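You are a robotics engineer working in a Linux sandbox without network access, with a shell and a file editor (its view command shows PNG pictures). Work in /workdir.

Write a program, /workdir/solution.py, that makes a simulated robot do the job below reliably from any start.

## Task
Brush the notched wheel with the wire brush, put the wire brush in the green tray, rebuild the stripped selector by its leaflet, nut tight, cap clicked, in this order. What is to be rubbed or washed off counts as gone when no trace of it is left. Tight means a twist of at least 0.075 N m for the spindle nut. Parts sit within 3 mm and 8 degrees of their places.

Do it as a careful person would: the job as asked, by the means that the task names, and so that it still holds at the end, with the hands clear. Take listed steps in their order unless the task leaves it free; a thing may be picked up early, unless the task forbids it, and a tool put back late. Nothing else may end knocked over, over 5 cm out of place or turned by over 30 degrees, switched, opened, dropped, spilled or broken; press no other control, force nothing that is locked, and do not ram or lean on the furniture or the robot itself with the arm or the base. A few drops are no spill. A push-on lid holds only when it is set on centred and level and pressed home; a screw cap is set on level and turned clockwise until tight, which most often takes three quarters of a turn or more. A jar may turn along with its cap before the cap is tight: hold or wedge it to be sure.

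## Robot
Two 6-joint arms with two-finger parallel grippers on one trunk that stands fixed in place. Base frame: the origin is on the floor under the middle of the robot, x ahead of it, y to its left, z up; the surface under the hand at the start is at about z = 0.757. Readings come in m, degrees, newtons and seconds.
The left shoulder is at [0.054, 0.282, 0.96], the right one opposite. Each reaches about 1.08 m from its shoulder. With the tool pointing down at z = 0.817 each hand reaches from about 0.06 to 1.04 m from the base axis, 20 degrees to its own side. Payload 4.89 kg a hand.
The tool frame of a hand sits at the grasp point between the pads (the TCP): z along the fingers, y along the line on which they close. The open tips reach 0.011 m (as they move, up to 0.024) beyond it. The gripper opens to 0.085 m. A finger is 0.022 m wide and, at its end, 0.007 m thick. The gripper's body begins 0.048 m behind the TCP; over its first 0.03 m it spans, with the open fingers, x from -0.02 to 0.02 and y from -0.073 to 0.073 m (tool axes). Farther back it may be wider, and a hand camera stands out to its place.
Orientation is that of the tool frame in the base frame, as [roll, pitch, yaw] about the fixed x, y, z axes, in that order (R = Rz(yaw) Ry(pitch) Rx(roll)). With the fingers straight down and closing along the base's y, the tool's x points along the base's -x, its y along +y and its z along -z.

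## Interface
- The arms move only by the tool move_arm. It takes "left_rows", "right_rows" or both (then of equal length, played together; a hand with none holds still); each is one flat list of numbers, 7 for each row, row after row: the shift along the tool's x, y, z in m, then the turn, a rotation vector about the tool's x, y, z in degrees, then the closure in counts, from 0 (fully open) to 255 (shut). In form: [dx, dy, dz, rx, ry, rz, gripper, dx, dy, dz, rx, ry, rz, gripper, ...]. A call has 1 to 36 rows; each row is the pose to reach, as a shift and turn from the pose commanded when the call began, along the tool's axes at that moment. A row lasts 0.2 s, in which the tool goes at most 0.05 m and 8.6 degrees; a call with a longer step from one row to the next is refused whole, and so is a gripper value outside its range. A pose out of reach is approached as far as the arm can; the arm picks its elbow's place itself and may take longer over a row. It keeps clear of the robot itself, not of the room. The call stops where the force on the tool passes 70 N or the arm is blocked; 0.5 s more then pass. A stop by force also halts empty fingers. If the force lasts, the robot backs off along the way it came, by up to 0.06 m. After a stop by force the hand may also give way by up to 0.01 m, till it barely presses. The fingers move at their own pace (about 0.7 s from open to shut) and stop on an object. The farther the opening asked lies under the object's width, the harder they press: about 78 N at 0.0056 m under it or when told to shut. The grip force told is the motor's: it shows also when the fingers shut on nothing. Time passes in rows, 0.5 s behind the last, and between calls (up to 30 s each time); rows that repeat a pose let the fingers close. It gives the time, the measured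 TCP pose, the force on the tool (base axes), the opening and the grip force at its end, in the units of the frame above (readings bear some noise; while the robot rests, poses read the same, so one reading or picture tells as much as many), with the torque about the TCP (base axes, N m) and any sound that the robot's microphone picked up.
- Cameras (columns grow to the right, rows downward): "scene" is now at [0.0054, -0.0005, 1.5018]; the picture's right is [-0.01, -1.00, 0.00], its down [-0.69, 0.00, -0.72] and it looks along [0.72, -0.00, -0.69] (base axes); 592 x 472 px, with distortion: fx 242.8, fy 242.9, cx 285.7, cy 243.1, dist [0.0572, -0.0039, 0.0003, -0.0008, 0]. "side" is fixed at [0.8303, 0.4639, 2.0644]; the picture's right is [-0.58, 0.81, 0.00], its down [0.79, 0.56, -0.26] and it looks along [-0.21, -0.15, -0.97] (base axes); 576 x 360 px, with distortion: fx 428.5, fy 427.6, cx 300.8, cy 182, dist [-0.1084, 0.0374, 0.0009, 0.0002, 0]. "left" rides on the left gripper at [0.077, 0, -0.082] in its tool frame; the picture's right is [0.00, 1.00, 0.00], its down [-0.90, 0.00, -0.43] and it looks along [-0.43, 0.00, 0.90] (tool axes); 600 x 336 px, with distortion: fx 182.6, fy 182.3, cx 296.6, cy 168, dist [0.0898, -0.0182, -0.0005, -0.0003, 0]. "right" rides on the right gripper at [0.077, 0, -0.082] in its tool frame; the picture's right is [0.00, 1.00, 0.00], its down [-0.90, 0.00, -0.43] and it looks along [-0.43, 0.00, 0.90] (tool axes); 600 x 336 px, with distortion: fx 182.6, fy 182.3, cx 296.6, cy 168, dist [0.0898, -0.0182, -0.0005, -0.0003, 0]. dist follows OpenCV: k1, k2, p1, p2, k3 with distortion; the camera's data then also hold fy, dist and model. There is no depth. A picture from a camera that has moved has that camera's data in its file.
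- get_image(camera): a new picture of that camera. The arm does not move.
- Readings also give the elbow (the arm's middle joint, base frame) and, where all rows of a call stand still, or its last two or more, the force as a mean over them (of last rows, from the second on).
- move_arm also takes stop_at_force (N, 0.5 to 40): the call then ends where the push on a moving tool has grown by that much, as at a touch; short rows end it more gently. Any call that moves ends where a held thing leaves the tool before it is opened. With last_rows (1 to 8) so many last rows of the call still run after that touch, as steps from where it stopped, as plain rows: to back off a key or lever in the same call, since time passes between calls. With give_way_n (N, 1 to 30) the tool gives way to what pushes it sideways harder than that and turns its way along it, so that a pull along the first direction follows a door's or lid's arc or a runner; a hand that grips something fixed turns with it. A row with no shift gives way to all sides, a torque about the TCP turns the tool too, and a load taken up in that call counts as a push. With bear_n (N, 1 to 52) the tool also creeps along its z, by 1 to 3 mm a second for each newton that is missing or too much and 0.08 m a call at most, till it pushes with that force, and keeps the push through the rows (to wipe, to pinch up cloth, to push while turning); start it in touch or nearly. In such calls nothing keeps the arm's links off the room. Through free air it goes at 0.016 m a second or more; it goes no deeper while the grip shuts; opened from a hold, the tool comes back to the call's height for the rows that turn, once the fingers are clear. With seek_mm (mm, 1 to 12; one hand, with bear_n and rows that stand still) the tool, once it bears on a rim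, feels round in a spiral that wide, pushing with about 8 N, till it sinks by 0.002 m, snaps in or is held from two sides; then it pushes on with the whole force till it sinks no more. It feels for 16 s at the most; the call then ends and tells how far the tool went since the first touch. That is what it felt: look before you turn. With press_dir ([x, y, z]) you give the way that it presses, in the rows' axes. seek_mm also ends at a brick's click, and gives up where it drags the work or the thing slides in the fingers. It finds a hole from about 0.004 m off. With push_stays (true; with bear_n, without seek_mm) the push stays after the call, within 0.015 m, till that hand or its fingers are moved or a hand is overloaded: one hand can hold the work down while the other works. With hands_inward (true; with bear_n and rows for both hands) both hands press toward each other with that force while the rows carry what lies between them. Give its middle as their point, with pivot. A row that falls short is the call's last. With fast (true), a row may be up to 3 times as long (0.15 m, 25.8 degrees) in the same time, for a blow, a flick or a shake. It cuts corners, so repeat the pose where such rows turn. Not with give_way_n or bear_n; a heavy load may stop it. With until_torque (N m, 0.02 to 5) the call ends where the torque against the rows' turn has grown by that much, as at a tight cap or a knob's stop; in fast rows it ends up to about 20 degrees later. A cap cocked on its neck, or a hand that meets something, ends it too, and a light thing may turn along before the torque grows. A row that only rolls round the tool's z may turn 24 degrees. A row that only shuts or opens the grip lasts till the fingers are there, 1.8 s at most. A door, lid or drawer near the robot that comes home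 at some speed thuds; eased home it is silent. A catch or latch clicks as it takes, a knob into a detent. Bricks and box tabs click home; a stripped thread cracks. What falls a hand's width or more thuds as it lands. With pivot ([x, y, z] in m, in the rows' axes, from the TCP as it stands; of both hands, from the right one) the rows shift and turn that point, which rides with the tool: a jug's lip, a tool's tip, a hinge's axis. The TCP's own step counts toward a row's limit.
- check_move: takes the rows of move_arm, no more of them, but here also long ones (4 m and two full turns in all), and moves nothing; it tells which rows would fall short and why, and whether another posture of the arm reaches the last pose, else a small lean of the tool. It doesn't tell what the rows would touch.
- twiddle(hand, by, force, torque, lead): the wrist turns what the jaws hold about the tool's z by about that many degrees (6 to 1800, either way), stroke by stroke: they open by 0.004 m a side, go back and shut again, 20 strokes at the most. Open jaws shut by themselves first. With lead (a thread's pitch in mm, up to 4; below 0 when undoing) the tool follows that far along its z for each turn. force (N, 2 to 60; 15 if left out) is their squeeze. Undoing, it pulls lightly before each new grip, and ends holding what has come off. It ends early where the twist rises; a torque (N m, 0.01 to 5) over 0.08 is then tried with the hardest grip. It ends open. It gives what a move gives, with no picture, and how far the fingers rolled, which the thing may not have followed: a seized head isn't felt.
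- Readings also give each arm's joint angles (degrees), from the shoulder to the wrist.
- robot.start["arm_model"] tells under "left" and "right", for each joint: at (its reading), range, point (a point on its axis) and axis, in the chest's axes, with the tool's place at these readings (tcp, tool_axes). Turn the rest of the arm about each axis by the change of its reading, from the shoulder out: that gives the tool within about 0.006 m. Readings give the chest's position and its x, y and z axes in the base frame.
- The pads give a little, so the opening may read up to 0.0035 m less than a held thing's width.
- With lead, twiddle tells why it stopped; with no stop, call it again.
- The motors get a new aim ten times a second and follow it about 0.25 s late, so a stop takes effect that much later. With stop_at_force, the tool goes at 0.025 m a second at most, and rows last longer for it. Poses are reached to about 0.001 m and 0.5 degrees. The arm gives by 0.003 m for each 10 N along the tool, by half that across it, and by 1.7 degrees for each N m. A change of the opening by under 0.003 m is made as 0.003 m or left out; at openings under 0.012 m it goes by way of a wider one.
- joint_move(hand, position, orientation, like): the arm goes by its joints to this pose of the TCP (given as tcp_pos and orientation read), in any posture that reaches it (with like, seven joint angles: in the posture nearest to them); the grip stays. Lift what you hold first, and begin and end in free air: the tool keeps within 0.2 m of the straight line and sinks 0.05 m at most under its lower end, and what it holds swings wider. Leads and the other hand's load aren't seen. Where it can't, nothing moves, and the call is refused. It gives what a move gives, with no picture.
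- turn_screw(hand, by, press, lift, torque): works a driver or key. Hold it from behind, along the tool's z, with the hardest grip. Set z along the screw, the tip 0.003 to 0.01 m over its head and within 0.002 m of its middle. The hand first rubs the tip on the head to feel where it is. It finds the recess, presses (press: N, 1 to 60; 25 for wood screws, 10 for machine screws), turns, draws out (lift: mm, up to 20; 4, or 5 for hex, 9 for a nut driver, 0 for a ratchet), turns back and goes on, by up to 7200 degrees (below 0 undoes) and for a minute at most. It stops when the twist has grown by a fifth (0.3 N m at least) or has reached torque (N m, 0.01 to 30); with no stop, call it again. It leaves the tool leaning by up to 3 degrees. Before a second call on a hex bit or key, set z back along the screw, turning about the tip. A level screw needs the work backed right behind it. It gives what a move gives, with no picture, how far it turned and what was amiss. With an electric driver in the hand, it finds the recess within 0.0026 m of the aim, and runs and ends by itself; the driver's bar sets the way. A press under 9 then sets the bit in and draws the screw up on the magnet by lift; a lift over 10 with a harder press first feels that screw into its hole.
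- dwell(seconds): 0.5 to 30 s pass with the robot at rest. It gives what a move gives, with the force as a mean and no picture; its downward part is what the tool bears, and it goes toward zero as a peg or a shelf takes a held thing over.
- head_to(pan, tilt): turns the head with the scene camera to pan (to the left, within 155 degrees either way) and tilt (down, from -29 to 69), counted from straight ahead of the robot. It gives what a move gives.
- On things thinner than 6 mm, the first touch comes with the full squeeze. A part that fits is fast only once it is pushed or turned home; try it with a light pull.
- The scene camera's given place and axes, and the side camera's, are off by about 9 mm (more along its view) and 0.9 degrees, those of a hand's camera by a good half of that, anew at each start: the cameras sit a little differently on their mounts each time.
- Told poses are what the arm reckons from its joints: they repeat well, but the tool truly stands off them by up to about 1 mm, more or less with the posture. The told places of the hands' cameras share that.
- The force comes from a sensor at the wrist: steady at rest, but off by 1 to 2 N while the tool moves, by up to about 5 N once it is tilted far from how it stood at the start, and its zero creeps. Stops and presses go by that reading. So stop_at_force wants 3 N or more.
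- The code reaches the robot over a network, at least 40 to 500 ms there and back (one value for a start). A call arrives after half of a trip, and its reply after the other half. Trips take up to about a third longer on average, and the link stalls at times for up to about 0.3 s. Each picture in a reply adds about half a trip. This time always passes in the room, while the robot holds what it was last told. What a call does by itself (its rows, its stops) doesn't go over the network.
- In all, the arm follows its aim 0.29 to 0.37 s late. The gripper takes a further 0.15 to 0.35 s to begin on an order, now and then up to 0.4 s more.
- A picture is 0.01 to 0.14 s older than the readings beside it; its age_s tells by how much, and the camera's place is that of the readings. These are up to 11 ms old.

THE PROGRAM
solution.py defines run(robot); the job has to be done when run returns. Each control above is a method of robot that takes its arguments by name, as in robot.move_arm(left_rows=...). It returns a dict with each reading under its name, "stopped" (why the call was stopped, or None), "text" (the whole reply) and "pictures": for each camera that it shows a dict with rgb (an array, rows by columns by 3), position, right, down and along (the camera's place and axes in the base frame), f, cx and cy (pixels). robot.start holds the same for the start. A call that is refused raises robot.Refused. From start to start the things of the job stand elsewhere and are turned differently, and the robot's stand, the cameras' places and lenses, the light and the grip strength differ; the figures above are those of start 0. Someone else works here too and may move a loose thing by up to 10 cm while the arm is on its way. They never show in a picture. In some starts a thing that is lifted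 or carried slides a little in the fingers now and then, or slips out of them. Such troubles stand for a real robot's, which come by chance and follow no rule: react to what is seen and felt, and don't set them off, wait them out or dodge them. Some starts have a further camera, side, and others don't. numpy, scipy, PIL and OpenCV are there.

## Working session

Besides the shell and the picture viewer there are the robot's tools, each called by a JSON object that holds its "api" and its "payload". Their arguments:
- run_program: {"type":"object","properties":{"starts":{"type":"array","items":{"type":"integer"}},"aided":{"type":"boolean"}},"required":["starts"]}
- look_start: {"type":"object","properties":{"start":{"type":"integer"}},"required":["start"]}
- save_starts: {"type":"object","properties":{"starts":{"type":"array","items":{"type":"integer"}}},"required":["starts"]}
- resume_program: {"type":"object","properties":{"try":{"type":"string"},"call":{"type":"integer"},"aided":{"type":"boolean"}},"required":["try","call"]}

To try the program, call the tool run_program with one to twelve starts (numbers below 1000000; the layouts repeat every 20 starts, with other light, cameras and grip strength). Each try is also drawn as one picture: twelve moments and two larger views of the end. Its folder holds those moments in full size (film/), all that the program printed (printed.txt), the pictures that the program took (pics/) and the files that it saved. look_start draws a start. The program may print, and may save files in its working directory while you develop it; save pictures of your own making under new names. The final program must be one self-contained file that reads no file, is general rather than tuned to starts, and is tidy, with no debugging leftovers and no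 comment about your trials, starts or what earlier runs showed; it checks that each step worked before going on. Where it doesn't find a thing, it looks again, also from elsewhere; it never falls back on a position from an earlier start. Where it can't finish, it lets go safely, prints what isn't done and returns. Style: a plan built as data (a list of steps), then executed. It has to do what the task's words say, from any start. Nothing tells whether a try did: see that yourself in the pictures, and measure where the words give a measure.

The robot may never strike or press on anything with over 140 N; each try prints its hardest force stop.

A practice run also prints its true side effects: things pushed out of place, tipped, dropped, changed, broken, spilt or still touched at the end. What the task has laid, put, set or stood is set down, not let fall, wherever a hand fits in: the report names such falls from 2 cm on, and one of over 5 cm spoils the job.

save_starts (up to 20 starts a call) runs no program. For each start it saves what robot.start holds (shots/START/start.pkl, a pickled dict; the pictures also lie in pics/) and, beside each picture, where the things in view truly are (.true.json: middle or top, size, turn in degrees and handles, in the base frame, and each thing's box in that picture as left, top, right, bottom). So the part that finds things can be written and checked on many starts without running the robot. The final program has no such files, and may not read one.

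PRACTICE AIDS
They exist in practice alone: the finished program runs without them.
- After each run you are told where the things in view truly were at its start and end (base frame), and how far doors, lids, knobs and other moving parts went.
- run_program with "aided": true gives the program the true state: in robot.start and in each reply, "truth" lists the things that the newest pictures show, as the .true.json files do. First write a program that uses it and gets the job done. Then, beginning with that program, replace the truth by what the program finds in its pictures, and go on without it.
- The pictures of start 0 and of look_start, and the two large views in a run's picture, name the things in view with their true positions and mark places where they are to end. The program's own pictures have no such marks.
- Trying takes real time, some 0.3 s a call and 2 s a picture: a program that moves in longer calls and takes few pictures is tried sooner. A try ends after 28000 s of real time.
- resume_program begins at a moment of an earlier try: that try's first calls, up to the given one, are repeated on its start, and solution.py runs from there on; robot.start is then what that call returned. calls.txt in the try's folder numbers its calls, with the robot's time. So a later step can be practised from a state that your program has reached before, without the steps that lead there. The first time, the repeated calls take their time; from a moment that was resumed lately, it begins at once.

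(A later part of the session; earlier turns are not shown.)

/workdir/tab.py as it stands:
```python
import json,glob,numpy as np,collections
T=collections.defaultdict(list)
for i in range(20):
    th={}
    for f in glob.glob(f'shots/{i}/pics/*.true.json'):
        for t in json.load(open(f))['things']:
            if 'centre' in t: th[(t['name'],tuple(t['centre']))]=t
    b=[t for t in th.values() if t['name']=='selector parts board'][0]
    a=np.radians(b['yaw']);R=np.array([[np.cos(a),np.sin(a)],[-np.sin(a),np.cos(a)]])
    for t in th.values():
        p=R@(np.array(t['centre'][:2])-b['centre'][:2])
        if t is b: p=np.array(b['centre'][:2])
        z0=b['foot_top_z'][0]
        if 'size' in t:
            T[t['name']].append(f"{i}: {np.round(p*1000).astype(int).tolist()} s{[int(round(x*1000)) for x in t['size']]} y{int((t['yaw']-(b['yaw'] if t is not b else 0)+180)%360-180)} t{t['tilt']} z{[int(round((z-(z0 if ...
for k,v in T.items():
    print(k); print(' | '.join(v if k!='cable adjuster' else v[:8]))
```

```bash
cd /workdir; sed -i "s/t\['name'\]=='selector parts board'/t['name']=='selector housing'/" tab.py; python3 tab.py; grep -h -o '{"name": "roller lever[^}]*}' shots/*/pics/*.true.json | head -3
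```

```text
wire brush
0: [234,202] s[247,20,30] y-173 t0 z[-9,21] | 1: [245,164] s[243,20,29] y158 t0 z[-9,21] | 2: [314,239] s[239,19,29] y-116 t0 z[-9,21] | 3: [291,194] s[234,19,28] y107 t0 z[-9,20] | 4: [279,250] s[235,19,28] y-74 t0 z[-9,20] | 5: [352,187] s[229,19,28] y-117 t0 z[-9,20] | 6: [273,195] s[235,19,28] y-178 t0 z[-10,20] | 7: [227,177] s[236,19,28] y166 t0 z[-9,20] | 8: [240,161] s[242,20,29] y165 t0 z[-9,21] | 9: [266,198] s[232,19,28] y-81 t0 z[-9,19] | 10: [335,206] s[240,19,29] y-102 t0 z[-9,21] | 11: [293,175] s[228,18,28] y165 t0 z[-8,20] | 12: [299,244] s[228,18,28] y-108 t0 z[-9,20] | 13: [299,175] s[235,19,28] y162 t0 z[-9,20] | 14: [209,145] s[233,19,28] y160 t0 z[-9,20] | 15: [329,254] s[247,20,30] y118 t0 z[-9,21] | 16: [319,142] s[241,20,29] y149 t0 z[-9,21] | 17: [294,193] s[233,19,28] y-99 t0 z[-9,20] | 18: [294,148] s[236,19,29] y166 t0 z[-9,20] | 19: [270,191] s[235,19,28] y172 t0 z[-9,20]
notched wheel
0: [129,2] s[77,77,18] y-180 t0 z[8,26] | 1: [127,2] s[75,76,18] y-180 t0 z[8,26] | 2: [126,1] s[74,74,17] y-180 t0 z[8,26] | 3: [123,1] s[73,73,17] y-180 t0 z[7,25] | 4: [123,1] s[73,73,17] y-180 t0 z[8,25] | 5: [120,1] s[71,71,17] y-180 t0 z[7,24] | 6: [205,-48] s[73,73,17] y-173 t0 z[0,17] | 7: [139,20] s[73,73,17] y15 t0 z[7,24] | 8: [129,-51] s[75,75,18] y88 t8 z[0,28] | 9: [121,58] s[72,72,17] y-105 t15 z[-11,28] | 10: [140,39] s[74,75,17] y-97 t22 z[-8,39] | 11: [135,-57] s[71,71,17] y60 t7 z[-1,27] | 12: [120,0] s[71,71,17] y-180 t0 z[7,24] | 13: [120,-16] s[73,73,17] y175 t0 z[8,25] | 14: [139,-56] s[72,73,17] y-70 t7 z[-1,27] | 15: [143,9] s[77,77,18] y170 t0 z[8,26] | 16: [152,-58] s[75,75,18] y-87 t7 z[0,27] | 17: [122,2] s[72,73,17] y-180 t0 z[8,25] | 18: [125,3] s[73,74,17] y-180 t0 z[7,25] | 19: [122,32] s[73,73,17] y-3 t0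 z[8,25]
shift arm
0: [-39,-131] s[22,65,19] y117 t0 z[0,19] | 1: [112,-132] s[22,64,19] y20 t0 z[0,19] | 2: [-33,-114] s[21,63,18] y46 t0 z[0,19] | 3: [-110,-151] s[21,62,18] y-83 t27 z[-11,18] | 4: [110,-134] s[21,62,18] y-25 t0 z[0,18] | 5: [80,-102] s[20,60,18] y175 t0 z[0,18] | 6: [18,-112] s[21,62,18] y-158 t0 z[0,18] | 7: [294,-12] s[21,62,18] y-95 t0 z[0,18] | 8: [219,-161] s[22,64,19] y69 t27 z[-11,19] | 9: [-169,-27] s[21,61,18] y66 t0 z[0,17] | 10: [312,-6] s[21,63,18] y12 t0 z[0,19] | 11: [-44,-126] s[20,60,18] y124 t0 z[1,18] | 12: [-109,46] s[20,60,18] y92 t0 z[0,18] | 13: [241,-47] s[21,62,18] y-158 t0 z[0,18] | 14: [-16,-90] s[21,61,18] y-10 t0 z[0,18] | 15: [111,-113] s[22,65,19] y-124 t0 z[0,19] | 16: [155,-145] s[21,64,19] y60 t0 z[0,19] | 17: [-182,-49] s[21,61,18] y-98 t0 z[0,18] | 18: [313,-46] s[21,62,18] y-109 t14 z[-9,24] | 19: [-105,-160] s[21,62,18] y-69 t23 z[-11,17]
selector spindle
0: [209,10] s[12,12,65] y0 t0 z[0,66] | 1: [206,8] s[12,12,64] y0 t0 z[0,64] | 2: [203,7] s[12,12,63] y0 t0 z[0,64] | 3: [199,8] s[11,11,62] y0 t0 z[0,62] | 4: [200,7] s[11,11,62] y0 t0 z[0,62] | 5: [195,8] s[11,11,61] y0 t0 z[0,61] | 6: [200,10] s[11,11,62] y0 t0 z[0,62] | 7: [200,9] s[11,11,62] y0 t0 z[0,62] | 8: [206,11] s[12,12,64] y0 t0 z[0,64] | 9: [198,8] s[11,11,61] y0 t0 z[0,61] | 10: [204,10] s[12,12,64] y0 t0 z[0,64] | 11: [194,7] s[11,11,60] y0 t0 z[0,61] | 12: [194,6] s[11,11,60] y0 t0 z[0,60] | 13: [200,7] s[11,11,62] y0 t0 z[0,62] | 14: [198,7] s[11,11,62] y0 t0 z[0,62] | 15: [210,10] s[12,12,65] y0 t0 z[0,66] | 16: [206,8] s[12,12,64] y0 t0 z[0,64] | 17: [198,10] s[11,11,62] y0 t0 z[0,62] | 18: [201,10] s[11,11,63] y0 t0 z[0,62] | 19: [199,10] s[11,11,62] y0 t0 z[0,62]
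lever spring
0: [-263,-55] s[13,13,13] y-140 t0 z[0,13] | 1: [-94,68] s[13,12,13] y112 t0 z[-9,4] | 2: [144,-151] s[13,12,13] y76 t0 z[-8,4] | 3: [-196,63] s[12,12,12] y5 t0 z[-9,4] | 4: [-138,-158] s[13,12,12] y2 t0 z[-8,4] | 5: [-301,30] s[12,12,12] y-81 t0 z[-8,4] | 6: [119,37] s[13,12,12] y-86 t0 z[0,12] | 7: [178,-61] s[13,12,12] y-14 t0 z[0,12] | 8: [-120,37] s[13,12,13] y-176 t0 z[0,13] | 9: [-173,43] s[12,12,12] y96 t0 z[0,12] | 10: [114,-81] s[13,12,13] y-39 t0 z[0,13] | 11: [-120,16] s[12,12,12] y-15 t0 z[1,13] | 12: [158,-120] s[12,12,12] y64 t0 z[0,12] | 13: [54,-79] s[13,12,12] y-172 t0 z[0,13] | 14: [-315,-11] s[12,12,12] y-137 t0 z[-9,4] | 15: [-118,-145] s[13,13,13] y-120 t0 z[0,13] | 16: [-214,30] s[13,12,13] y-126 t0 z[0,13] | 17: [-205,-114] s[12,12,12] y89 t0 z[0,12] | 18: [-208,-154] s[13,12,12] y-31 t0 z[-9,4] | 19: [-205,-106] s[13,12,12] y72 t0 z[0,12]
detent lever
0: [-228,35] s[15,37,18] y-89 t18 z[-9,20] | 1: [-324,-52] s[15,37,18] y102 t18 z[-17,11] | 2: [-180,51] s[14,36,17] y-106 t18 z[-8,19] | 3: [13,-153] s[14,35,17] y-70 t168 z[-13,11] | 4: [-206,-162] s[14,35,17] y143 t18 z[-17,10] | 5: [-301,-69] s[14,34,17] y-146 t18 z[-17,10] | 6: [-209,45] s[14,35,17] y-125 t18 z[-9,18] | 7: [-46,-109] s[14,35,17] y174 t18 z[-9,18] | 8: [33,-152] s[14,36,18] y42 t0 z[-9,9] | 9: [-300,57] s[14,35,17] y-127 t18 z[-17,10] | 10: [-281,-52] s[14,36,17] y-23 t18 z[-8,19] | 11: [23,-84] s[14,34,17] y128 t18 z[-8,19] | 12: [-177,-55] s[14,34,17] y-62 t18 z[-8,18] | 13: [-126,-154] s[14,35,17] y58 t18 z[-17,10] | 14: [-320,-73] s[14,35,17] y46 t18 z[-17,10] | 15: [-240,-93] s[15,37,18] y104 t18 z[-9,20] | 16: [-51,-153] s[14,36,18] y-88 t18 z[-17,10] | 17: [95,71] s[14,35,17] y-87 t18 z[-17,10] | 18: [-308,16] s[14,36,17] y-79 t18 z[-17,10] | 19: [-245,-156]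 s[14,35,17] y14 t90 z[-15,7]
brass shoe
0: [65,-127] s[18,12,10] y102 t0 z[0,10] | 1: [-24,-94] s[18,12,10] y41 t0 z[0,10] | 2: [-287,-154] s[17,12,10] y-98 t0 z[-8,1] | 3: [-6,-104] s[17,11,9] y179 t0 z[0,9] | 4: [-139,-14] s[17,11,10] y-125 t0 z[0,10] | 5: [-174,16] s[17,11,9] y26 t0 z[0,9] | 6: [-96,-47] s[17,11,10] y-58 t0 z[0,9] | 7: [-237,-118] s[17,11,10] y-174 t0 z[0,9] | 8: [-191,-38] s[18,12,10] y-2 t0 z[0,10] | 9: [-281,-35] s[17,11,9] y41 t0 z[0,9] | 10: [52,-92] s[17,12,10] y0 t0 z[0,10] | 11: [68,-75] s[17,11,9] y141 t0 z[1,10] | 12: [-41,-121] s[17,11,9] y-89 t0 z[0,9] | 13: [-105,-53] s[17,11,10] y106 t0 z[0,10] | 14: [-167,-68] s[17,11,9] y112 t0 z[0,9] | 15: [-252,20] s[18,12,10] y-134 t0 z[0,10] | 16: [-258,-156] s[18,12,10] y-90 t90 z[-9,9] | 17: [-259,62] s[17,11,9] y-2 t90 z[-9,3] | 18: [-242,-123] s[17,11,10] y-16 t0 z[0,9] | 19: [-239,-97] s[17,11,9] y-1 t0 z[0,10]
cable adjuster
0: [206,-100] s[13,11,28] y90 t90 z[0,11] | 0: [270,-100] s[13,11,28] y90 t90 z[0,11] | 1: [201,-100] s[12,11,28] y90 t90 z[0,11] | 1: [265,-100] s[12,11,28] y90 t90 z[0,11] | 2: [198,-99] s[12,11,27] y90 t90 z[0,11] | 2: [261,-99] s[12,11,27] y90 t90 z[0,11] | 3: [194,-96] s[12,10,27] y90 t90 z[0,10] | 3: [255,-97] s[12,10,27] y90 t90 z[0,10]
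spindle nut
0: [-164,-59] s[15,13,9] y-98 t0 z[0,9] | 1: [-144,19] s[15,13,9] y109 t0 z[0,9] | 2: [-149,-42] s[15,13,9] y-118 t0 z[0,9] | 3: [-81,-63] s[14,12,9] y-141 t0 z[0,8] | 4: [-106,-47] s[14,12,9] y-159 t0 z[0,9] | 5: [-156,-31] s[14,12,8] y-122 t0 z[0,8] | 6: [-148,-54] s[14,12,9] y46 t0 z[0,8] | 7: [-148,-88] s[14,12,9] y-120 t0 z[0,8] | 8: [-71,-62] s[15,13,9] y-82 t0 z[0,9] | 9: [-105,-10] s[14,12,8] y-112 t0 z[0,8] | 10: [-134,0] s[15,13,9] y98 t0 z[0,9] | 11: [-148,-77] s[14,12,8] y-113 t0 z[1,9] | 12: [-129,-77] s[14,12,8] y-153 t0 z[0,8] | 13: [-119,-19] s[14,12,9] y8 t0 z[0,9] | 14: [-187,-12] s[14,12,9] y111 t0 z[0,8] | 15: [-42,-68] s[15,13,9] y-163 t0 z[0,9] | 16: [-133,-13] s[15,13,9] y-133 t0 z[0,9] | 17: [-101,-34] s[14,12,8] y12 t0 z[0,8] | 18: [-118,-68] s[14,12,9] y62 t0 z[0,8] | 19: [-133,-60] s[14,12,9] y127 t0 z[0,9]
black pivot cap
0: [-184,14] s[14,14,10] y111 t0 z[0,10] | 1: [-200,-28] s[14,14,10] y54 t0 z[0,10] | 2: [-228,-65] s[14,14,10] y161 t0 z[0,10] | 3: [-167,-43] s[13,13,9] y-65 t0 z[0,9] | 4: [-151,-103] s[13,13,10] y132 t0 z[0,10] | 5: [-210,-16] s[13,13,9] y58 t0 z[0,9] | 6: [-186,-24] s[13,13,10] y37 t0 z[0,9] | 7: [-185,-113] s[13,13,10] y1 t0 z[0,9] | 8: [-181,-102] s[14,14,10] y-61 t0 z[0,10] | 9: [-135,-97] s[13,13,9] y170 t0 z[0,9] | 10: [-197,31] s[14,14,10] y-76 t0 z[0,10] | 11: [-265,4] s[13,13,9] y-59 t0 z[0,10] | 12: [-228,-16] s[13,13,9] y126 t0 z[0,9] | 13: [-170,-106] s[13,13,10] y-49 t0 z[0,10] | 14: [-221,-63] s[13,13,9] y131 t0 z[0,9] | 15: [-79,-85] s[14,14,10] y0 t0 z[0,10] | 16: [-155,-53] s[14,14,10] y141 t0 z[0,10] | 17: [-162,22] s[13,13,9] y167 t0 z[0,9] | 18: [-155,-56] s[13,13,10] y120 t0 z[0,9] | 19: [-277,-7] s[13,13,9] y-12 t0 z[0,10]
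selector housing
0: [723,183] s[124,86,90] y-88 t0 z[766,856] | 1: [791,48] s[122,85,89] y-99 t0 z[774,863] | 2: [684,139] s[120,83,87] y-96 t0 z[765,852] | 3: [734,254] s[117,81,85] y-90 t0 z[766,851] | 4: [722,196] s[118,82,86] y-77 t0 z[774,860] | 5: [756,-75] s[115,80,83] y-102 t0 z[773,856] | 6: [712,127] s[118,82,86] y-94 t0 z[770,855] | 7: [763,-6] s[118,82,86] y-97 t0 z[759,845] | 8: [619,258] s[121,84,88] y-87 t0 z[775,863] | 9: [645,194] s[117,81,85] y-94 t0 z[762,846] | 10: [803,72] s[120,84,87] y-93 t0 z[776,864] | 11: [747,131] s[115,79,83] y-85 t0 z[760,844] | 12: [641,293] s[115,79,83] y-79 t0 z[775,858] | 13: [623,50] s[118,82,86] y-91 t0 z[778,864] | 14: [717,71] s[117,81,85] y-94 t0 z[763,848] | 15: [703,-110] s[124,86,90] y-104 t0 z[772,862] | 16: [692,96] s[121,84,88] y-93 t0 z[771,859] | 17: [730,247] s[117,81,85] y-89 t0 z[771,856] | 18: [735,186] s[119,82,86] y-84 t0 z[766,852] | 19: [713,284] s[118,82,85] y-85 t0 z[759,844]
selector parts board
0: [10,-46] s[620,200,28] y0 t0 z[-9,19] | 1: [9,-45] s[610,197,28] y0 t0 z[-9,19] | 2: [10,-44] s[600,193,27] y0 t0 z[-8,19] | 3: [9,-44] s[587,189,27] y0 t0 z[-9,18] | 4: [9,-44] s[589,190,27] y0 t0 z[-8,18] | 5: [9,-43] s[575,185,26] y0 t0 z[-8,18] | 6: [10,-43] s[591,191,27] y0 t0 z[-9,18] | 7: [9,-44] s[592,191,27] y0 t0 z[-9,18] | 10: [9,-45] s[602,194,27] y0 t0 z[-8,19] | 11: [9,-42] s[573,185,26] y0 t0 z[-8,18] | 12: [9,-43] s[573,185,26] y0 t0 z[-8,18] | 13: [10,-44] s[589,190,27] y0 t0 z[-8,18] | 14: [9,-43] s[586,189,26] y0 t0 z[-9,18] | 15: [10,-46] s[620,200,28] y0 t0 z[-9,19] | 16: [9,-46] s[606,195,27] y0 t0 z[-9,19] | 17: [9,-43] s[585,189,26] y0 t0 z[-9,18] | 18: [11,-43] s[593,191,27] y0 t0 z[-9,18] | 19: [9,-44] s[589,190,27] y0 t0 z[-9,18]
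green tray
0: [509,-59] s[300,80,14] y7 t0 z[-9,5] | 1: [521,-25] s[295,79,14] y7 t0 z[-9,5] | 2: [490,-25] s[290,77,14] y17 t0 z[-8,5] | 3: [496,-41] s[284,76,13] y13 t0 z[-9,5] | 4: [559,-31] s[285,76,13] y-1 t0 z[-8,5] | 5: [492,-47] s[278,74,13] y3 t0 z[-8,5] | 6: [518,-59] s[286,76,13] y6 t0 z[-9,4] | 7: [499,-49] s[286,76,13] y-1 t0 z[-9,4] | 8: [513,-90] s[294,78,14] y6 t0 z[-9,5] | 9: [498,-71] s[282,75,13] y-10 t0 z[-9,4] | 10: [514,-24] s[291,78,14] y19 t0 z[-8,5] | 11: [517,-35] s[277,74,13] y15 t0 z[-8,5] | 12: [514,-93] s[277,74,13] y3 t0 z[-8,5] | 13: [491,-41] s[285,76,13] y16 t0 z[-8,5] | 15: [498,-28] s[300,80,14] y12 t0 z[-9,5] | 16: [498,-80] s[293,78,14] y10 t0 z[-9,5] | 17: [521,-34] s[283,76,13] y27 t0 z[-9,5] | 18: [510,-30] s[287,77,13] y5 t0 z[-9,4] | 19: [513,-36] s[285,76,13] y-9 t0 z[-9,5]
piston
1: [719,-135] s[55,55,58] y30 t0 z[-9,49] | 3: [719,-135] s[56,56,59] y30 t0 z[-9,51] | 4: [718,-138] s[59,59,62] y30 t0 z[-8,54] | 5: [720,-134] s[58,58,61] y30 t0 z[-8,53] | 6: [721,-129] s[57,57,61] y30 t0 z[-9,52] | 10: [720,-135] s[57,57,60] y30 t0 z[-8,52] | 15: [721,-134] s[55,55,59] y30 t0 z[-9,50]
rubber clog
13: [626,234] s[308,102,67] y-5 t0 z[-8,59]
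{"name": "roller lever", "centre": [0.963, 0.311, 0.808], "moves": "turns", "axis": [0.0, 0.0, -1.0], "pivot": [0.97, 0.313, 0.804], "now": 0.0, "shut_open": [0.0, 18.0], "box": [330, 261, 338, 275]}
{"name": "roller lever", "centre": [0.963, 0.311, 0.808], "moves": "turns", "axis": [0.0, 0.0, -1.0], "pivot": [0.97, 0.313, 0.804], "now": 0.0, "shut_open": [0.0, 18.0], "box": [473, 239, 483, 252]}
{"name": "roller lever", "centre": [0.963, 0.311, 0.808], "moves": "turns", "axis": [0.0, 0.0, -1.0], "pivot": [0.97, 0.313, 0.804], "now": 0.0, "shut_open": [0.0, 18.0]}
```

```bash
cd /workdir; cat > geo.py <<'E'
import numpy as np, cv2, pickle, json
class Cam:
    def __init__(s,p):
        s.p=np.array(p['position'],float); s.R=np.array([p['right'],p['down'],p['along']],float)
        s.K=np.array([[p['f'],0,p['cx']],[0,p.get('fy',p['f']),p['cy']],[0,0,1.]]); s.d=np.array(p.get('dist',np.zeros(5)),float); s.rgb=p.get('rgb')
    def ray(s,uv):
        n=cv2.undistortPoints(np.array(uv,float).reshape(-1,1,2),s.K,s.d).reshape(-1,2)
        v=np.c_[n,np.ones(len(n))]@s.R
        return v/np.linalg.norm(v,axis=1,keepdims=True)
    def onz(s,uv,z):
        r=s.ray(uv); return s.p+r*((z-s.p[2])/r[:,2])[:,None]
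    def proj(s,P):
        Q=(np.array(P,float).reshape(-1,3)-s.p)@s.R.T
        return cv2.projectPoints(Q,np.zeros(3),np.zeros(3),s.K,s.d)[0].reshape(-1,2)
def tri(cams,uvs):
    A=np.zeros((3,3));b=np.zeros(3)
    for c,uv in zip(cams,uvs):
        r=c.ray(uv)[0];M=np.eye(3)-np.outer(r,r);A+=M;b+=M@c.p
    return np.linalg.solve(A,b)
E
python3 -c "
from geo import *
d=pickle.load(open('shots/0/start.pkl','rb'))['pictures']
s=Cam(d['scene']);e=Cam(d['side'])
print(tri([s,e],[(153,258),(348,270)]),tri([s,e],[(124,176),(330,315)]),e.onz([(548,345)],0.757))
"
```

```text
[0.69098523 0.53662992 0.76149241] [0.82148147 0.55686177 1.05820609] [[0.52960161 1.15782911 0.757     ]]
```

```bash
cd /workdir; cat > lib0.py <<'E'
import numpy as np, cv2, pickle, json
from scipy.spatial.transform import Rotation as Rot
def Rz(a): return Rot.from_euler('z',a,degrees=True).as_matrix()
def Ry(a): return Rot.from_euler('y',a,degrees=True).as_matrix()
def Rx(a): return Rot.from_euler('x',a,degrees=True).as_matrix()
DOWN=np.diag([-1.,1,-1])
def down(yaw=0,tilt=0): return Rz(yaw)@Ry(-tilt)@DOWN
CAMP=np.array([0.077,0,-0.082]); CAMA=np.array([-0.43,0,0.9028])
class Bot:
    def __init__(s,robot):
        s.r=robot; s.last=robot.start; s.grip={'left':0,'right':0}; s.truth={}; s.note(robot.start); s.n=0
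    def note(s,rep):
        s.last={**s.last,**rep}
        for t in rep.get('truth',[]) or []:
            if 'centre' in t: s.truth[t['name']]=t
        return rep
    def pose(s,h):
        return np.array(s.last[h+'_tcp_pos']),Rot.from_euler('xyz',s.last[h+'_orientation'],degrees=True).as_matrix()
    def rows(s,h,rows,**k):
        return s.note(s.r.move_arm(**{h+'_rows':[float(x) for r in rows for x in r]},**k))
    def go(s,h,p=None,R=None,grip=None,step=0.04,ang=7.5,**k):
        for _ in range(4):
            p0,R0=s.pose(h)
            if p is None: p=p0
            if R is None: R=R0
            if grip is not None: s.grip[h]=grip
            d=R0.T@(np.array(p)-p0); w=Rot.from_matrix(R0.T@R).as_rotvec(degrees=True)
            n=int(max(1,np.ceil(np.linalg.norm(d)/step),np.ceil(np.linalg.norm(w)/ang)))
            rep=s.rows(h,[[*(d*i/n),*(w*i/n),s.grip[h]] for i in range(1,min(n,36)+1)],**k)
            if n<=36 or rep['stopped']: break
        if rep['stopped']: print('STOP',rep['stopped'])
        return rep
    def look(s,h,target,R,dist,name=None):
        cam=np.array(target)-R@CAMA*dist
        s.go(h,cam-R@CAMP,R)
        return s.pic(h,name)
    def pic(s,h,name=None):
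        rep=s.note(s.r.get_image(camera=h)); p=rep['pictures'][h]
        if name: pickle.dump((p,{k:v for k,v in s.last.items() if k!='pictures'}),open(name+'.pkl','wb'))
        return p
E
cat lib0.py > solution.py; cat >> solution.py <<'E'
def run(robot):
    b=Bot(robot)
    rep=b.go('left',[0.5,0.5,1.05],down(10,30))
    print(rep['text'],list(rep.keys()),list(rep['pictures'].keys()))
    a=np.array([0.69,0.54,0.757]);u=np.array([-0.25,0.968,0]);v=np.array([0.38,0.1,0.92])
    b.look('left',a+u*0.28+v*0.2,down(14,42),0.36,'all')
    rep=robot.get_image(camera='left');print(rep['text'],list(rep.keys()))
    b.look('left',a+u*0.15+v*0.2,down(14,42),0.30,'all2')
E
```

```text
(no output)
```

{"api": "run_program", "payload": {"starts": [0], "aided": true}}

```text
start 0: the program ran to its end; ended at 7 s after 6 calls; force stops 0; side effects: none; picture: runs/002_start0/film.png
truly, at the start (base frame, m): wire brush middle [0.933, -0.044, 0.772], turned 99.0 degrees; notched wheel middle [0.73, 0.054, 0.783], turned 92.0 degrees; green tray top [0.682, -0.328, 0.761], turned -81.0 degrees; shift arm middle [0.591, 0.217, 0.776], turned 29.0 degrees; selector spindle middle [0.74, -0.026, 0.799], turned -88.0 degrees; lever spring middle [0.659, 0.444, 0.773], turned 132.0 degrees; detent lever middle [0.75, 0.412, 0.772], turned -177.0 degrees; brass shoe middle [0.598, 0.114, 0.771], turned 14.0 degrees; cable adjuster middle [0.63, -0.026, 0.772], turned 2.0 degrees; cable adjuster middle [0.632, -0.09, 0.772], turned 2.0 degrees; spindle nut middle [0.658, 0.345, 0.771], turned 174.0 degrees; black pivot cap middle [0.731, 0.367, 0.771], turned 23.0 degrees; selector housing middle [0.723, 0.183, 0.811], turned -88.0 degrees; selector parts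 board middle [0.677, 0.171, 0.771], turned -88.0 degrees; green tray middle [0.682, -0.328, 0.764], turned -81.0 degrees; selector wheel middle [0.936, 0.402, 0.803], turned to 0.0 degrees (shut -36.0, open 36.0)
truly, at the end (base frame, m): wire brush middle [0.933, -0.044, 0.772], turned 99.0 degrees; notched wheel middle [0.73, 0.054, 0.783], turned 92.0 degrees; green tray top [0.682, -0.328, 0.761], turned -81.0 degrees; shift arm middle [0.591, 0.217, 0.776], turned 29.0 degrees; selector spindle middle [0.74, -0.026, 0.799], turned -88.0 degrees; lever spring middle [0.659, 0.444, 0.773], turned 132.0 degrees; detent lever middle [0.75, 0.412, 0.772], turned -177.0 degrees; brass shoe middle [0.598, 0.114, 0.771], turned 14.0 degrees; cable adjuster middle [0.63, -0.026, 0.772], turned 2.0 degrees; cable adjuster middle [0.632, -0.09, 0.772], turned 2.0 degrees; spindle nut middle [0.658, 0.345, 0.771], turned 174.0 degrees; black pivot cap middle [0.731, 0.367, 0.771], turned 23.0 degrees; gear selector leaflet middle [0.716, 0.784, 0.9], turned -71.0 degrees; green tray middle [0.682, -0.328, 0.764], turned -81.0 degrees
truly, parts that move: selector wheel turns from -36 (shut) to 36 (open) degrees: 0 at the start, 0 to 0 on the way, 0 at the end
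clock: 2.2
left_tcp_pos: [0.4995, 0.5002, 1.05]
left_orientation: [179.9, 30.0, -170.2]
left_wrist_force: [0.2, -0.1, 0.7]
left_torque: [0.05, 0.07, 0.05]
left_finger_gap: 0.0851
left_finger_force: 0.0
left_joint angles: [-34.7, -21.7, 0.0, 132.9, 138.9, 78.0, -21.9]
left_elbow: [-0.0648, 0.325, 1.355]
right_tcp_pos: [0.5467, -0.1226, 1.1174]
right_orientation: [179.9, 0.0, 180.0]
right_wrist_force: [0.2, 0.6, 0.1]
right_torque: [-0.07, 0.02, -0.01]
right_finger_gap: 0.0851
right_finger_force: 0.3
right_joint angles: [17.8, 8.5, 0.0, 84.5, 93.0, 90.0, 17.8]
right_elbow: [0.1178, -0.3939, 1.3799]
left joints allow a turn about the tool's z of: [150.0, -190.0]
chest position: [0.0, -0.0, 0.9599]
chest axes: [[1.0, 0.0001, 0.0], [-0.0001, 1.0, 0.0], [0.0, 0.0, 1.0]]
head pan, tilt: [-0.3, 43.9] ['stopped', 'text', 'clock', 'left_tcp_pos', 'left_orientation', 'left_wrist_force', 'left_torque', 'left_finger_gap', 'left_finger_force', 'left_joint angles', 'left_elbow', 'right_tcp_pos', 'right_orientation', 'right_wrist_force', 'right_torque', 'right_finger_gap', 'right_finger_force', 'right_joint angles', 'right_elbow', "left joints allow a turn about the tool's z of", 'chest position', 'chest axes', 'head pan, tilt', 'truth', 'pictures'] []
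taken ['stopped', 'text', 'taken', 'truth', 'pictures']
```

```bash
cd /workdir; ls -R runs/002_start0 | head -50; cat runs/002_start0/calls.txt | cut -c1-200; python3 -c "
import cv2,glob,numpy as np
fs=sorted(glob.glob('runs/002_start0/pics/*left.png'))
print(fs)
cv2.imwrite('v/a.png',np.vstack([cv2.resize(cv2.imread(f),None,fx=2,fy=2,interpolation=cv2.INTER_CUBIC) for f in fs[-2:]]))
"
```

```text
runs/002_start0:
all.pkl
all2.pkl
calls.txt
film
film.png
pics
printed.txt
solution.py

runs/002_start0/film:
00_0s.png
01_0s.png
02_0s.png
03_6s.png
04_6s.png
05_6s.png
06_6s.png
07_6s.png
08_6s.png
09_7s.png
10_7s.png
11_7s.png

runs/002_start0/pics:
000_left.json
000_left.png
000_right.json
000_right.png
000_scene.json
000_scene.png
000_side.json
000_side.png
003_left.json
003_left.png
004_left.json
004_left.png
007_left.json
007_left.png
1 2.2 s move_arm
2 4.3 s move_arm
3 4.5 s get_image
4 4.7 s get_image
5 6.4 s move_arm
6 6.5 s get_image
['runs/002_start0/pics/000_left.png', 'runs/002_start0/pics/003_left.png', 'runs/002_start0/pics/004_left.png', 'runs/002_start0/pics/007_left.png']
```

View /workdir/v/a.png

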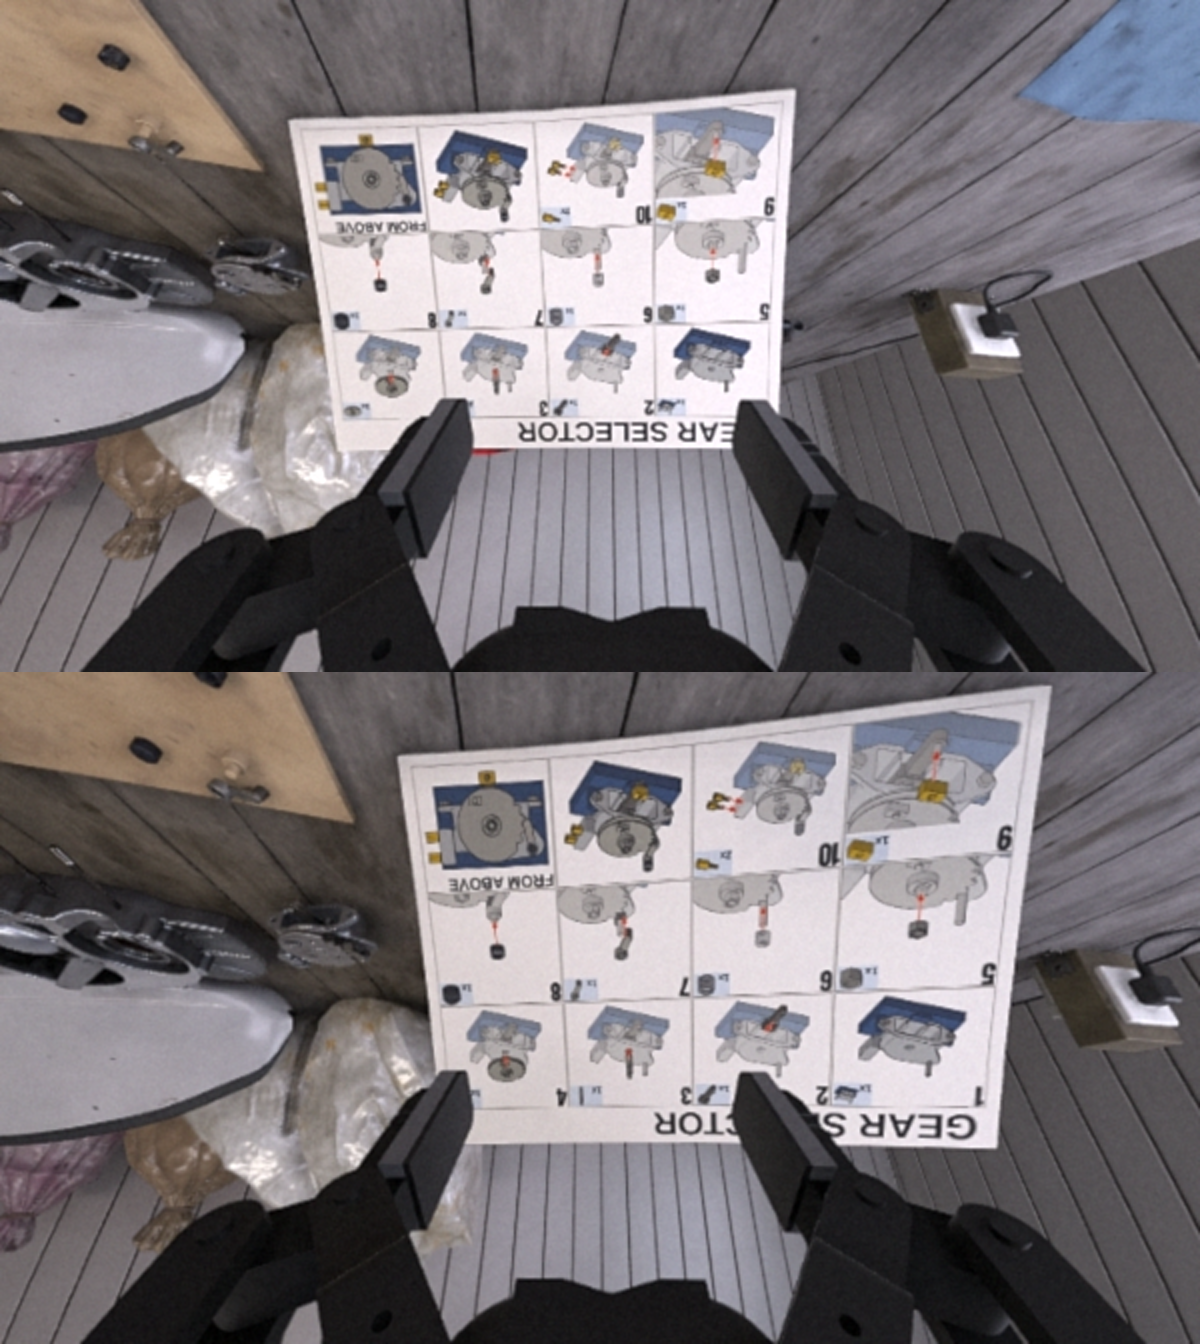

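```bash
cd /workdir; python3 -c "
from geo import *
a=Cam(pickle.load(open('runs/002_start0/all.pkl','rb'))[0]);b=Cam(pickle.load(open('runs/002_start0/all2.pkl','rb'))[0])
for p,q in [((289,121),(398,756)),((795,88),(1051,685)),((336,450),(445,1144)),((775,449),(997,1148))]:
    print(tri([a,b],[np.array(p)/2,(np.array(q)-[0,672])/2]))
print([t for t in pickle.load(open('runs/002_start0/all.pkl','rb'))[1]['truth'] if 'leaf' in t['name']])
"
```

```text
[0.69059    0.53984689 0.7600588 ]
[0.54425348 0.96640179 0.76224054]
[0.82990691 0.59434061 1.03945797]
[0.69429498 1.01191003 1.04129613]
[{'name': 'gear selector leaflet', 'centre': [0.716, 0.784, 0.9], 'size': [0.452, 0.207, 0.286], 'yaw': -71.0, 'tilt': 0, 'foot_top_z': [0.757, 1.043]}]
```

```bash
cd /workdir; cat lib0.py > solution.py; cat >> solution.py <<'E'
def run(robot):
    b=Bot(robot)
    T=dict(b.truth)
    b.go('left',[0.5,0.5,1.05],down(10,30))
    a=np.array([0.6906,0.540,0.76]);u=np.array([-0.146,0.4266,0]);v=np.array([0.143,0.05,0.28])
    R=down(19,55)
    for j,fv in enumerate([0.77,0.48,0.19]):
        for i,fu in enumerate([0.75,0.27]):
            t=a+u*fu+v*fv
            if j==2: R=down(19,35); t=t+np.array([0,0,0.0])
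            b.look('left',t+v*0.1,R,0.135 if j<2 else 0.15,f'L{j}{i}')
    b.go('left',[0.55,0.5,1.05],down(0,0))
    b.go('right',[0.5,-0.4,1.15],down(0,0))
    for n in ['detent lever','lever spring','spindle nut','black pivot cap','shift arm','brass shoe','cable adjuster']:
        c=np.array(T[n]['centre'])
        p0,_=b.pose('left')
        b.go('left',[p0[0],p0[1],max(p0[2],0.87)])
        b.go('left',[c[0]+0.02,c[1],0.87],down(0,0))
        b.go('left',[c[0]+0.02,c[1],0.80],down(0,0))
        b.pic('left',n.replace(' ','_'))
    b.go('left',[0.6,0,0.9])
    c=np.array(T['selector spindle']['centre']); b.look('left',c,down(0,25),0.14,'spindle')
    b.go('left',[0.65,0.05,0.9],down())
    c=np.array(T['notched wheel']['centre']); b.go('left',c+[0.05,0,0.1],down());b.go('left',c+[0.05,0,0.03],down()); b.pic('left','wheel')
    b.go('left',c+[0.05,0,0.12])
    c=np.array(T['selector housing']['centre'])
    b.go('left',c+[0.07,0,0.1]);b.go('left',c+[0.07,0,0.03]);b.pic('left','h_top')
    b.go('left',c+[0.07,0,0.12]);b.go('left',c+[-0.09,0,0.12])
    b.look('left',c,down(0,25),0.16,'h_front')
    b.go('left',c+[-0.09,0,0.12]);b.go('left',c+[0,0.09,0.12],down(-90,10))
    b.look('left',c+[0,0,0.01],down(-90,25),0.18,'h_left')
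    b.go('left',c+[0,0.09,0.15],down(-90,10));b.go('left',c+[0,-0.09,0.15],down(0,0));b.go('left',c+[0,-0.09,0.15],down(90,10))
    b.look('left',c+[0,0,0.02],down(90,20),0.18,'h_right')
    b.go('left',c+[0,-0.09,0.15],down(0,0))
    c=np.array(T['wire brush']['centre'])
    b.go('left',c+[0,0,0.15]);b.go('left',c+[0,0,0.05]);b.pic('left','brush')
    b.look('left',c,down(0,20),0.16,'brush2')
E
```

```text
(no output)
```

{"api": "run_program", "payload": {"starts": [0], "aided": true}}

```text
start 0: the program ran to its end; ended at 97 s after 73 calls; force stops 0; side effects: none; picture: runs/003_start0/film.png
truly, at the start (base frame, m): wire brush middle [0.933, -0.044, 0.772], turned 99.0 degrees; notched wheel middle [0.73, 0.054, 0.783], turned 92.0 degrees; green tray top [0.682, -0.328, 0.761], turned -81.0 degrees; shift arm middle [0.591, 0.217, 0.776], turned 29.0 degrees; selector spindle middle [0.74, -0.026, 0.799], turned -88.0 degrees; lever spring middle [0.659, 0.444, 0.773], turned 132.0 degrees; detent lever middle [0.75, 0.412, 0.772], turned -177.0 degrees; brass shoe middle [0.598, 0.114, 0.771], turned 14.0 degrees; cable adjuster middle [0.63, -0.026, 0.772], turned 2.0 degrees; cable adjuster middle [0.632, -0.09, 0.772], turned 2.0 degrees; spindle nut middle [0.658, 0.345, 0.771], turned 174.0 degrees; black pivot cap middle [0.731, 0.367, 0.771], turned 23.0 degrees; selector housing middle [0.723, 0.183, 0.811], turned -88.0 degrees; selector parts board middle [0.677, 0.171, 0.771], turned -88.0 degrees; green tray middle [0.682, -0.328, 0.764], turned -81.0 degrees; selector wheel middle [0.936, 0.402, 0.803], turned to 0.0 degrees (shut -36.0, open 36.0)
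truly, at the end (base frame, m): wire brush middle [0.933, -0.044, 0.772], turned 99.0 degrees; notched wheel middle [0.73, 0.054, 0.783], turned 92.0 degrees; green tray top [0.682, -0.328, 0.761], turned -81.0 degrees; shift arm middle [0.591, 0.217, 0.776], turned 29.0 degrees; selector spindle middle [0.74, -0.026, 0.799], turned -88.0 degrees; detent lever middle [0.75, 0.412, 0.772], turned -177.0 degrees; brass shoe middle [0.598, 0.114, 0.771], turned 14.0 degrees; cable adjuster middle [0.63, -0.026, 0.772], turned 2.0 degrees; cable adjuster middle [0.632, -0.09, 0.772], turned 2.0 degrees; spindle nut middle [0.658, 0.345, 0.771], turned 174.0 degrees; black pivot cap middle [0.731, 0.367, 0.771], turned 23.0 degrees; domed hub cap middle [1.004, 0.093, 0.795], turned -88.0 degrees; steel strap middle [1.082, 0.089, 0.813], turned -43.0 degrees; flywheel side crankcase middle [0.979, 0.149, 0.785], turned -88.0 degrees; selector housing middle [0.723, 0.183, 0.811], turned -88.0 degrees; selector parts board middle [0.677, 0.171, 0.771], turned -88.0 degrees
truly, parts that move: selector wheel turns from -36 (shut) to 36 (open) degrees: 0 at the start, 0 to 0 on the way, 0 at the end; roller lever turns from 0 (shut) to 18 (open) degrees: 0 at the start, 0 to 0 on the way, 0 at the end; lever roller turns from 0 (shut) to 360 (open) degrees: 0.1 at the start, 0.1 to 0.1 on the way, 0.1 at the end
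```

```bash
cd /workdir; cat > leaf.py <<'E'
from geo import *
a=np.array([0.6906,0.540,0.76]);u=np.array([-0.146,0.4266,0]);v=np.array([0.143,0.05,0.28])
rows=[]
for j,(v1,v0) in enumerate([(0.92,0.6),(0.6,0.3),(0.3,0.0)]):
    r=[]
    for i,(u1,u0) in enumerate([(1,0.5),(0.5,0)]):
        c=Cam(pickle.load(open(f'runs/003_start0/L{j}{i}.pkl','rb'))[0])
        U,V=np.meshgrid(np.linspace(u1,u0,900),np.linspace(v1,v0,390))
        P=a+U[...,None]*u+V[...,None]*v
        m=c.proj(P.reshape(-1,3)).reshape(390,900,2).astype(np.float32)
        r.append(cv2.remap(c.rgb,m,None,cv2.INTER_CUBIC))
    rows.append(np.hstack(r))
cv2.imwrite('v/leaf.png',np.vstack(rows)[...,::-1])
E
python3 leaf.py
```

```text
(no output)
```

View /workdir/v/leaf.png

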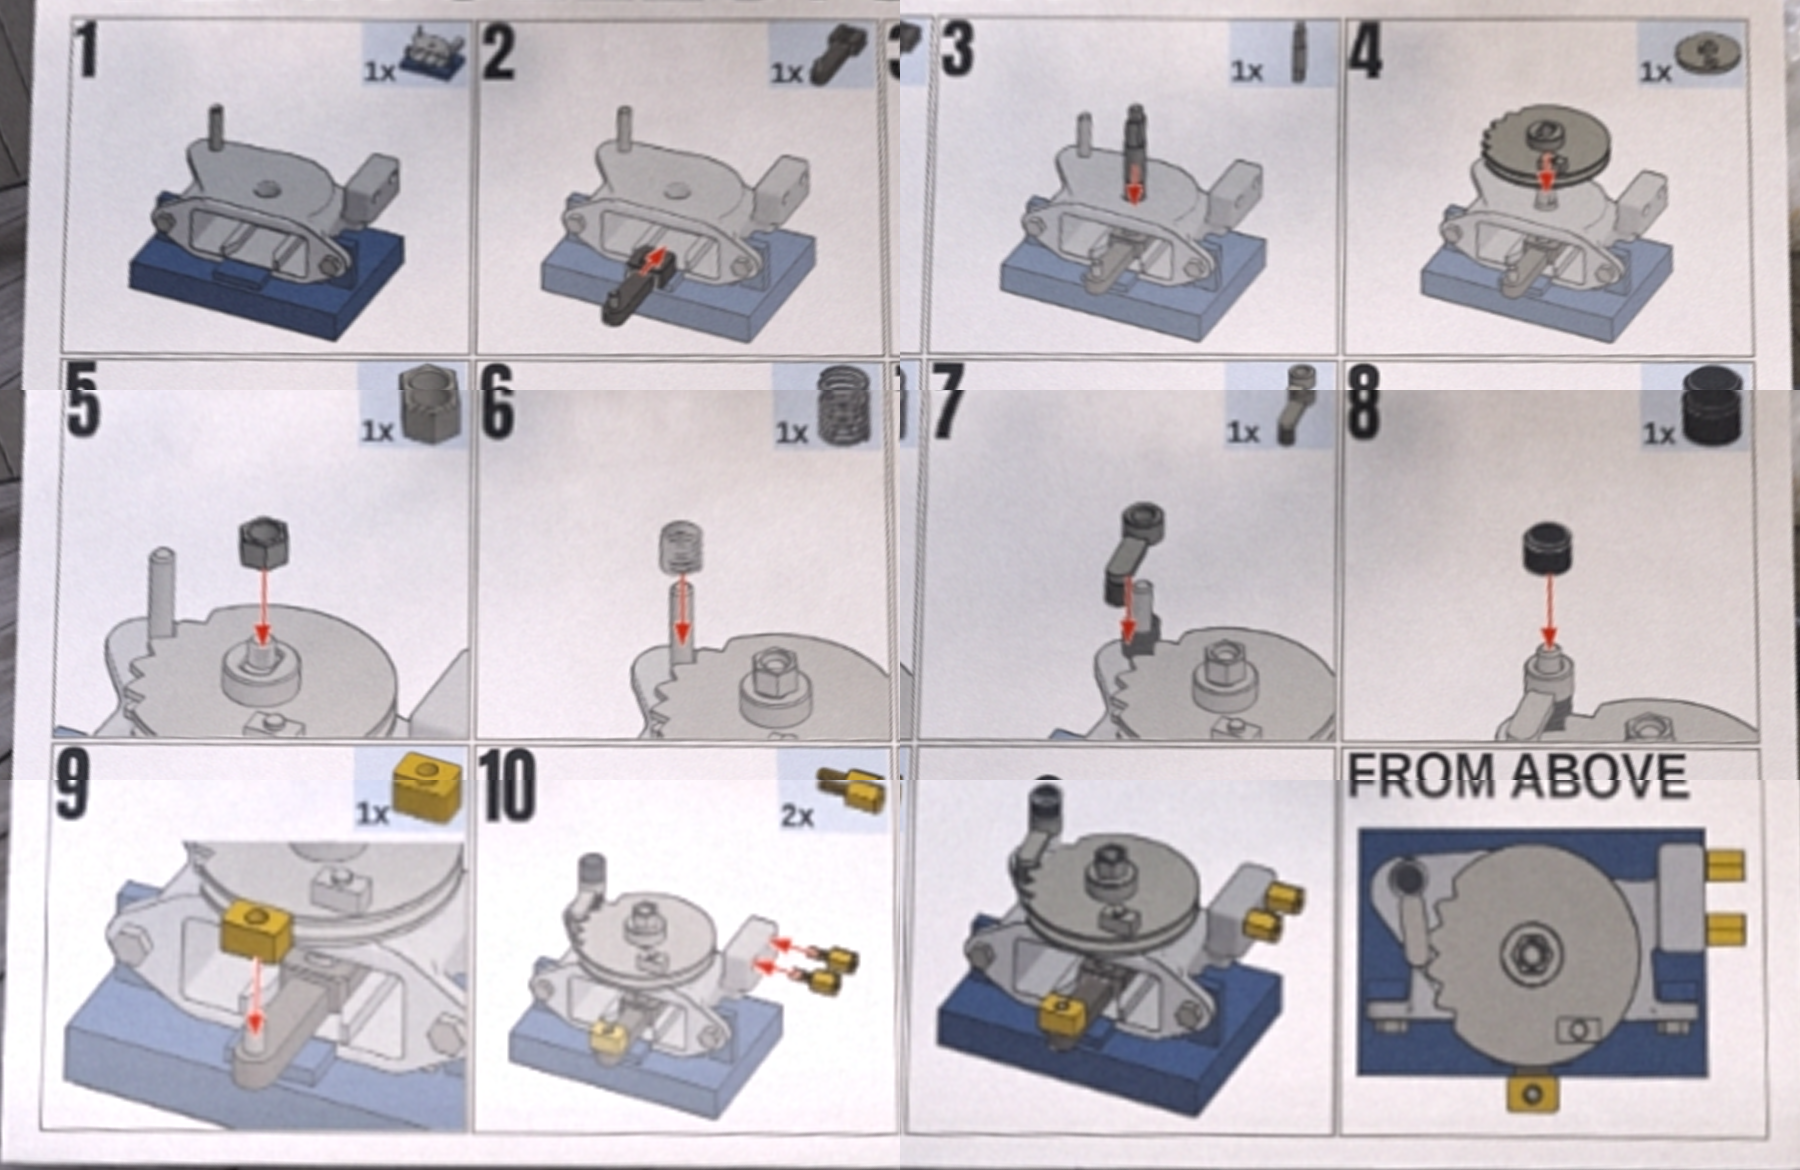

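```bash
cd /workdir; cat > mont.py <<'E'
from geo import *
def crop(path,P=None,half=50,S=8,uv=None,halfy=None):
    p,l=pickle.load(open(path,'rb'))[:2]; c=Cam(p)
    if uv is None: uv=c.proj(P)[0]
    hy=halfy or half
    M=np.array([[-1/S,0,uv[0]+half],[0,-1/S,uv[1]+hy]])
    return cv2.warpAffine(c.rgb,M,(int(2*half*S),int(2*hy*S)),flags=cv2.INTER_CUBIC|cv2.WARP_INVERSE_MAP)[...,::-1]
def grid(ims,n):
    ims=list(ims)
    h=max(i.shape[0] for i in ims);w=max(i.shape[1] for i in ims)
    ims=[cv2.copyMakeBorder(np.ascontiguousarray(i),0,h-i.shape[0],0,w-i.shape[1],0) for i in ims]
    while len(ims)%n: ims.append(np.zeros_like(ims[0]))
    return np.vstack([np.hstack(ims[i:i+n]) for i in range(0,len(ims),n)])
def truth(path,name):
    return [t for t in pickle.load(open(path,'rb'))[1]['truth'] if t['name']==name and 'centre' in t]
E
python3 -c "
from mont import *
ims=[]
for n in ['detent lever','lever spring','spindle nut','black pivot cap','shift arm','brass shoe','cable adjuster','selector spindle']:
    f='runs/003_start0/'+n.replace(' ','_').replace('selector_','')+'.pkl'
    t=truth(f,n)[0]
    h=60 if n in('shift arm','selector spindle') else 40
    ims.append(crop(f,t['centre'],h,200/h))
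print(t)
cv2.imwrite('v/a.png',grid(ims,4))
ims=[crop('runs/003_start0/'+n+'.pkl',truth('runs/003_start0/'+n+'.pkl','selector housing' if n[0]=='h' else 'notched wheel')[0]['centre'],130,3.3,halfy=95) for n in ['wheel','h_top','h_front','h_left','h_right']]
ims.append(crop('runs/003_start0/brush2.pkl',[0.933, -0.044, 0.772],165,2.6,halfy=120))
cv2.imwrite('v/b.png',grid(ims,2))
"
```

```text
{'name': 'selector spindle', 'centre': [0.74, -0.026, 0.799], 'size': [0.012, 0.012, 0.065], 'yaw': -88.0, 'tilt': 0, 'foot_top_z': [0.766, 0.832]}
```

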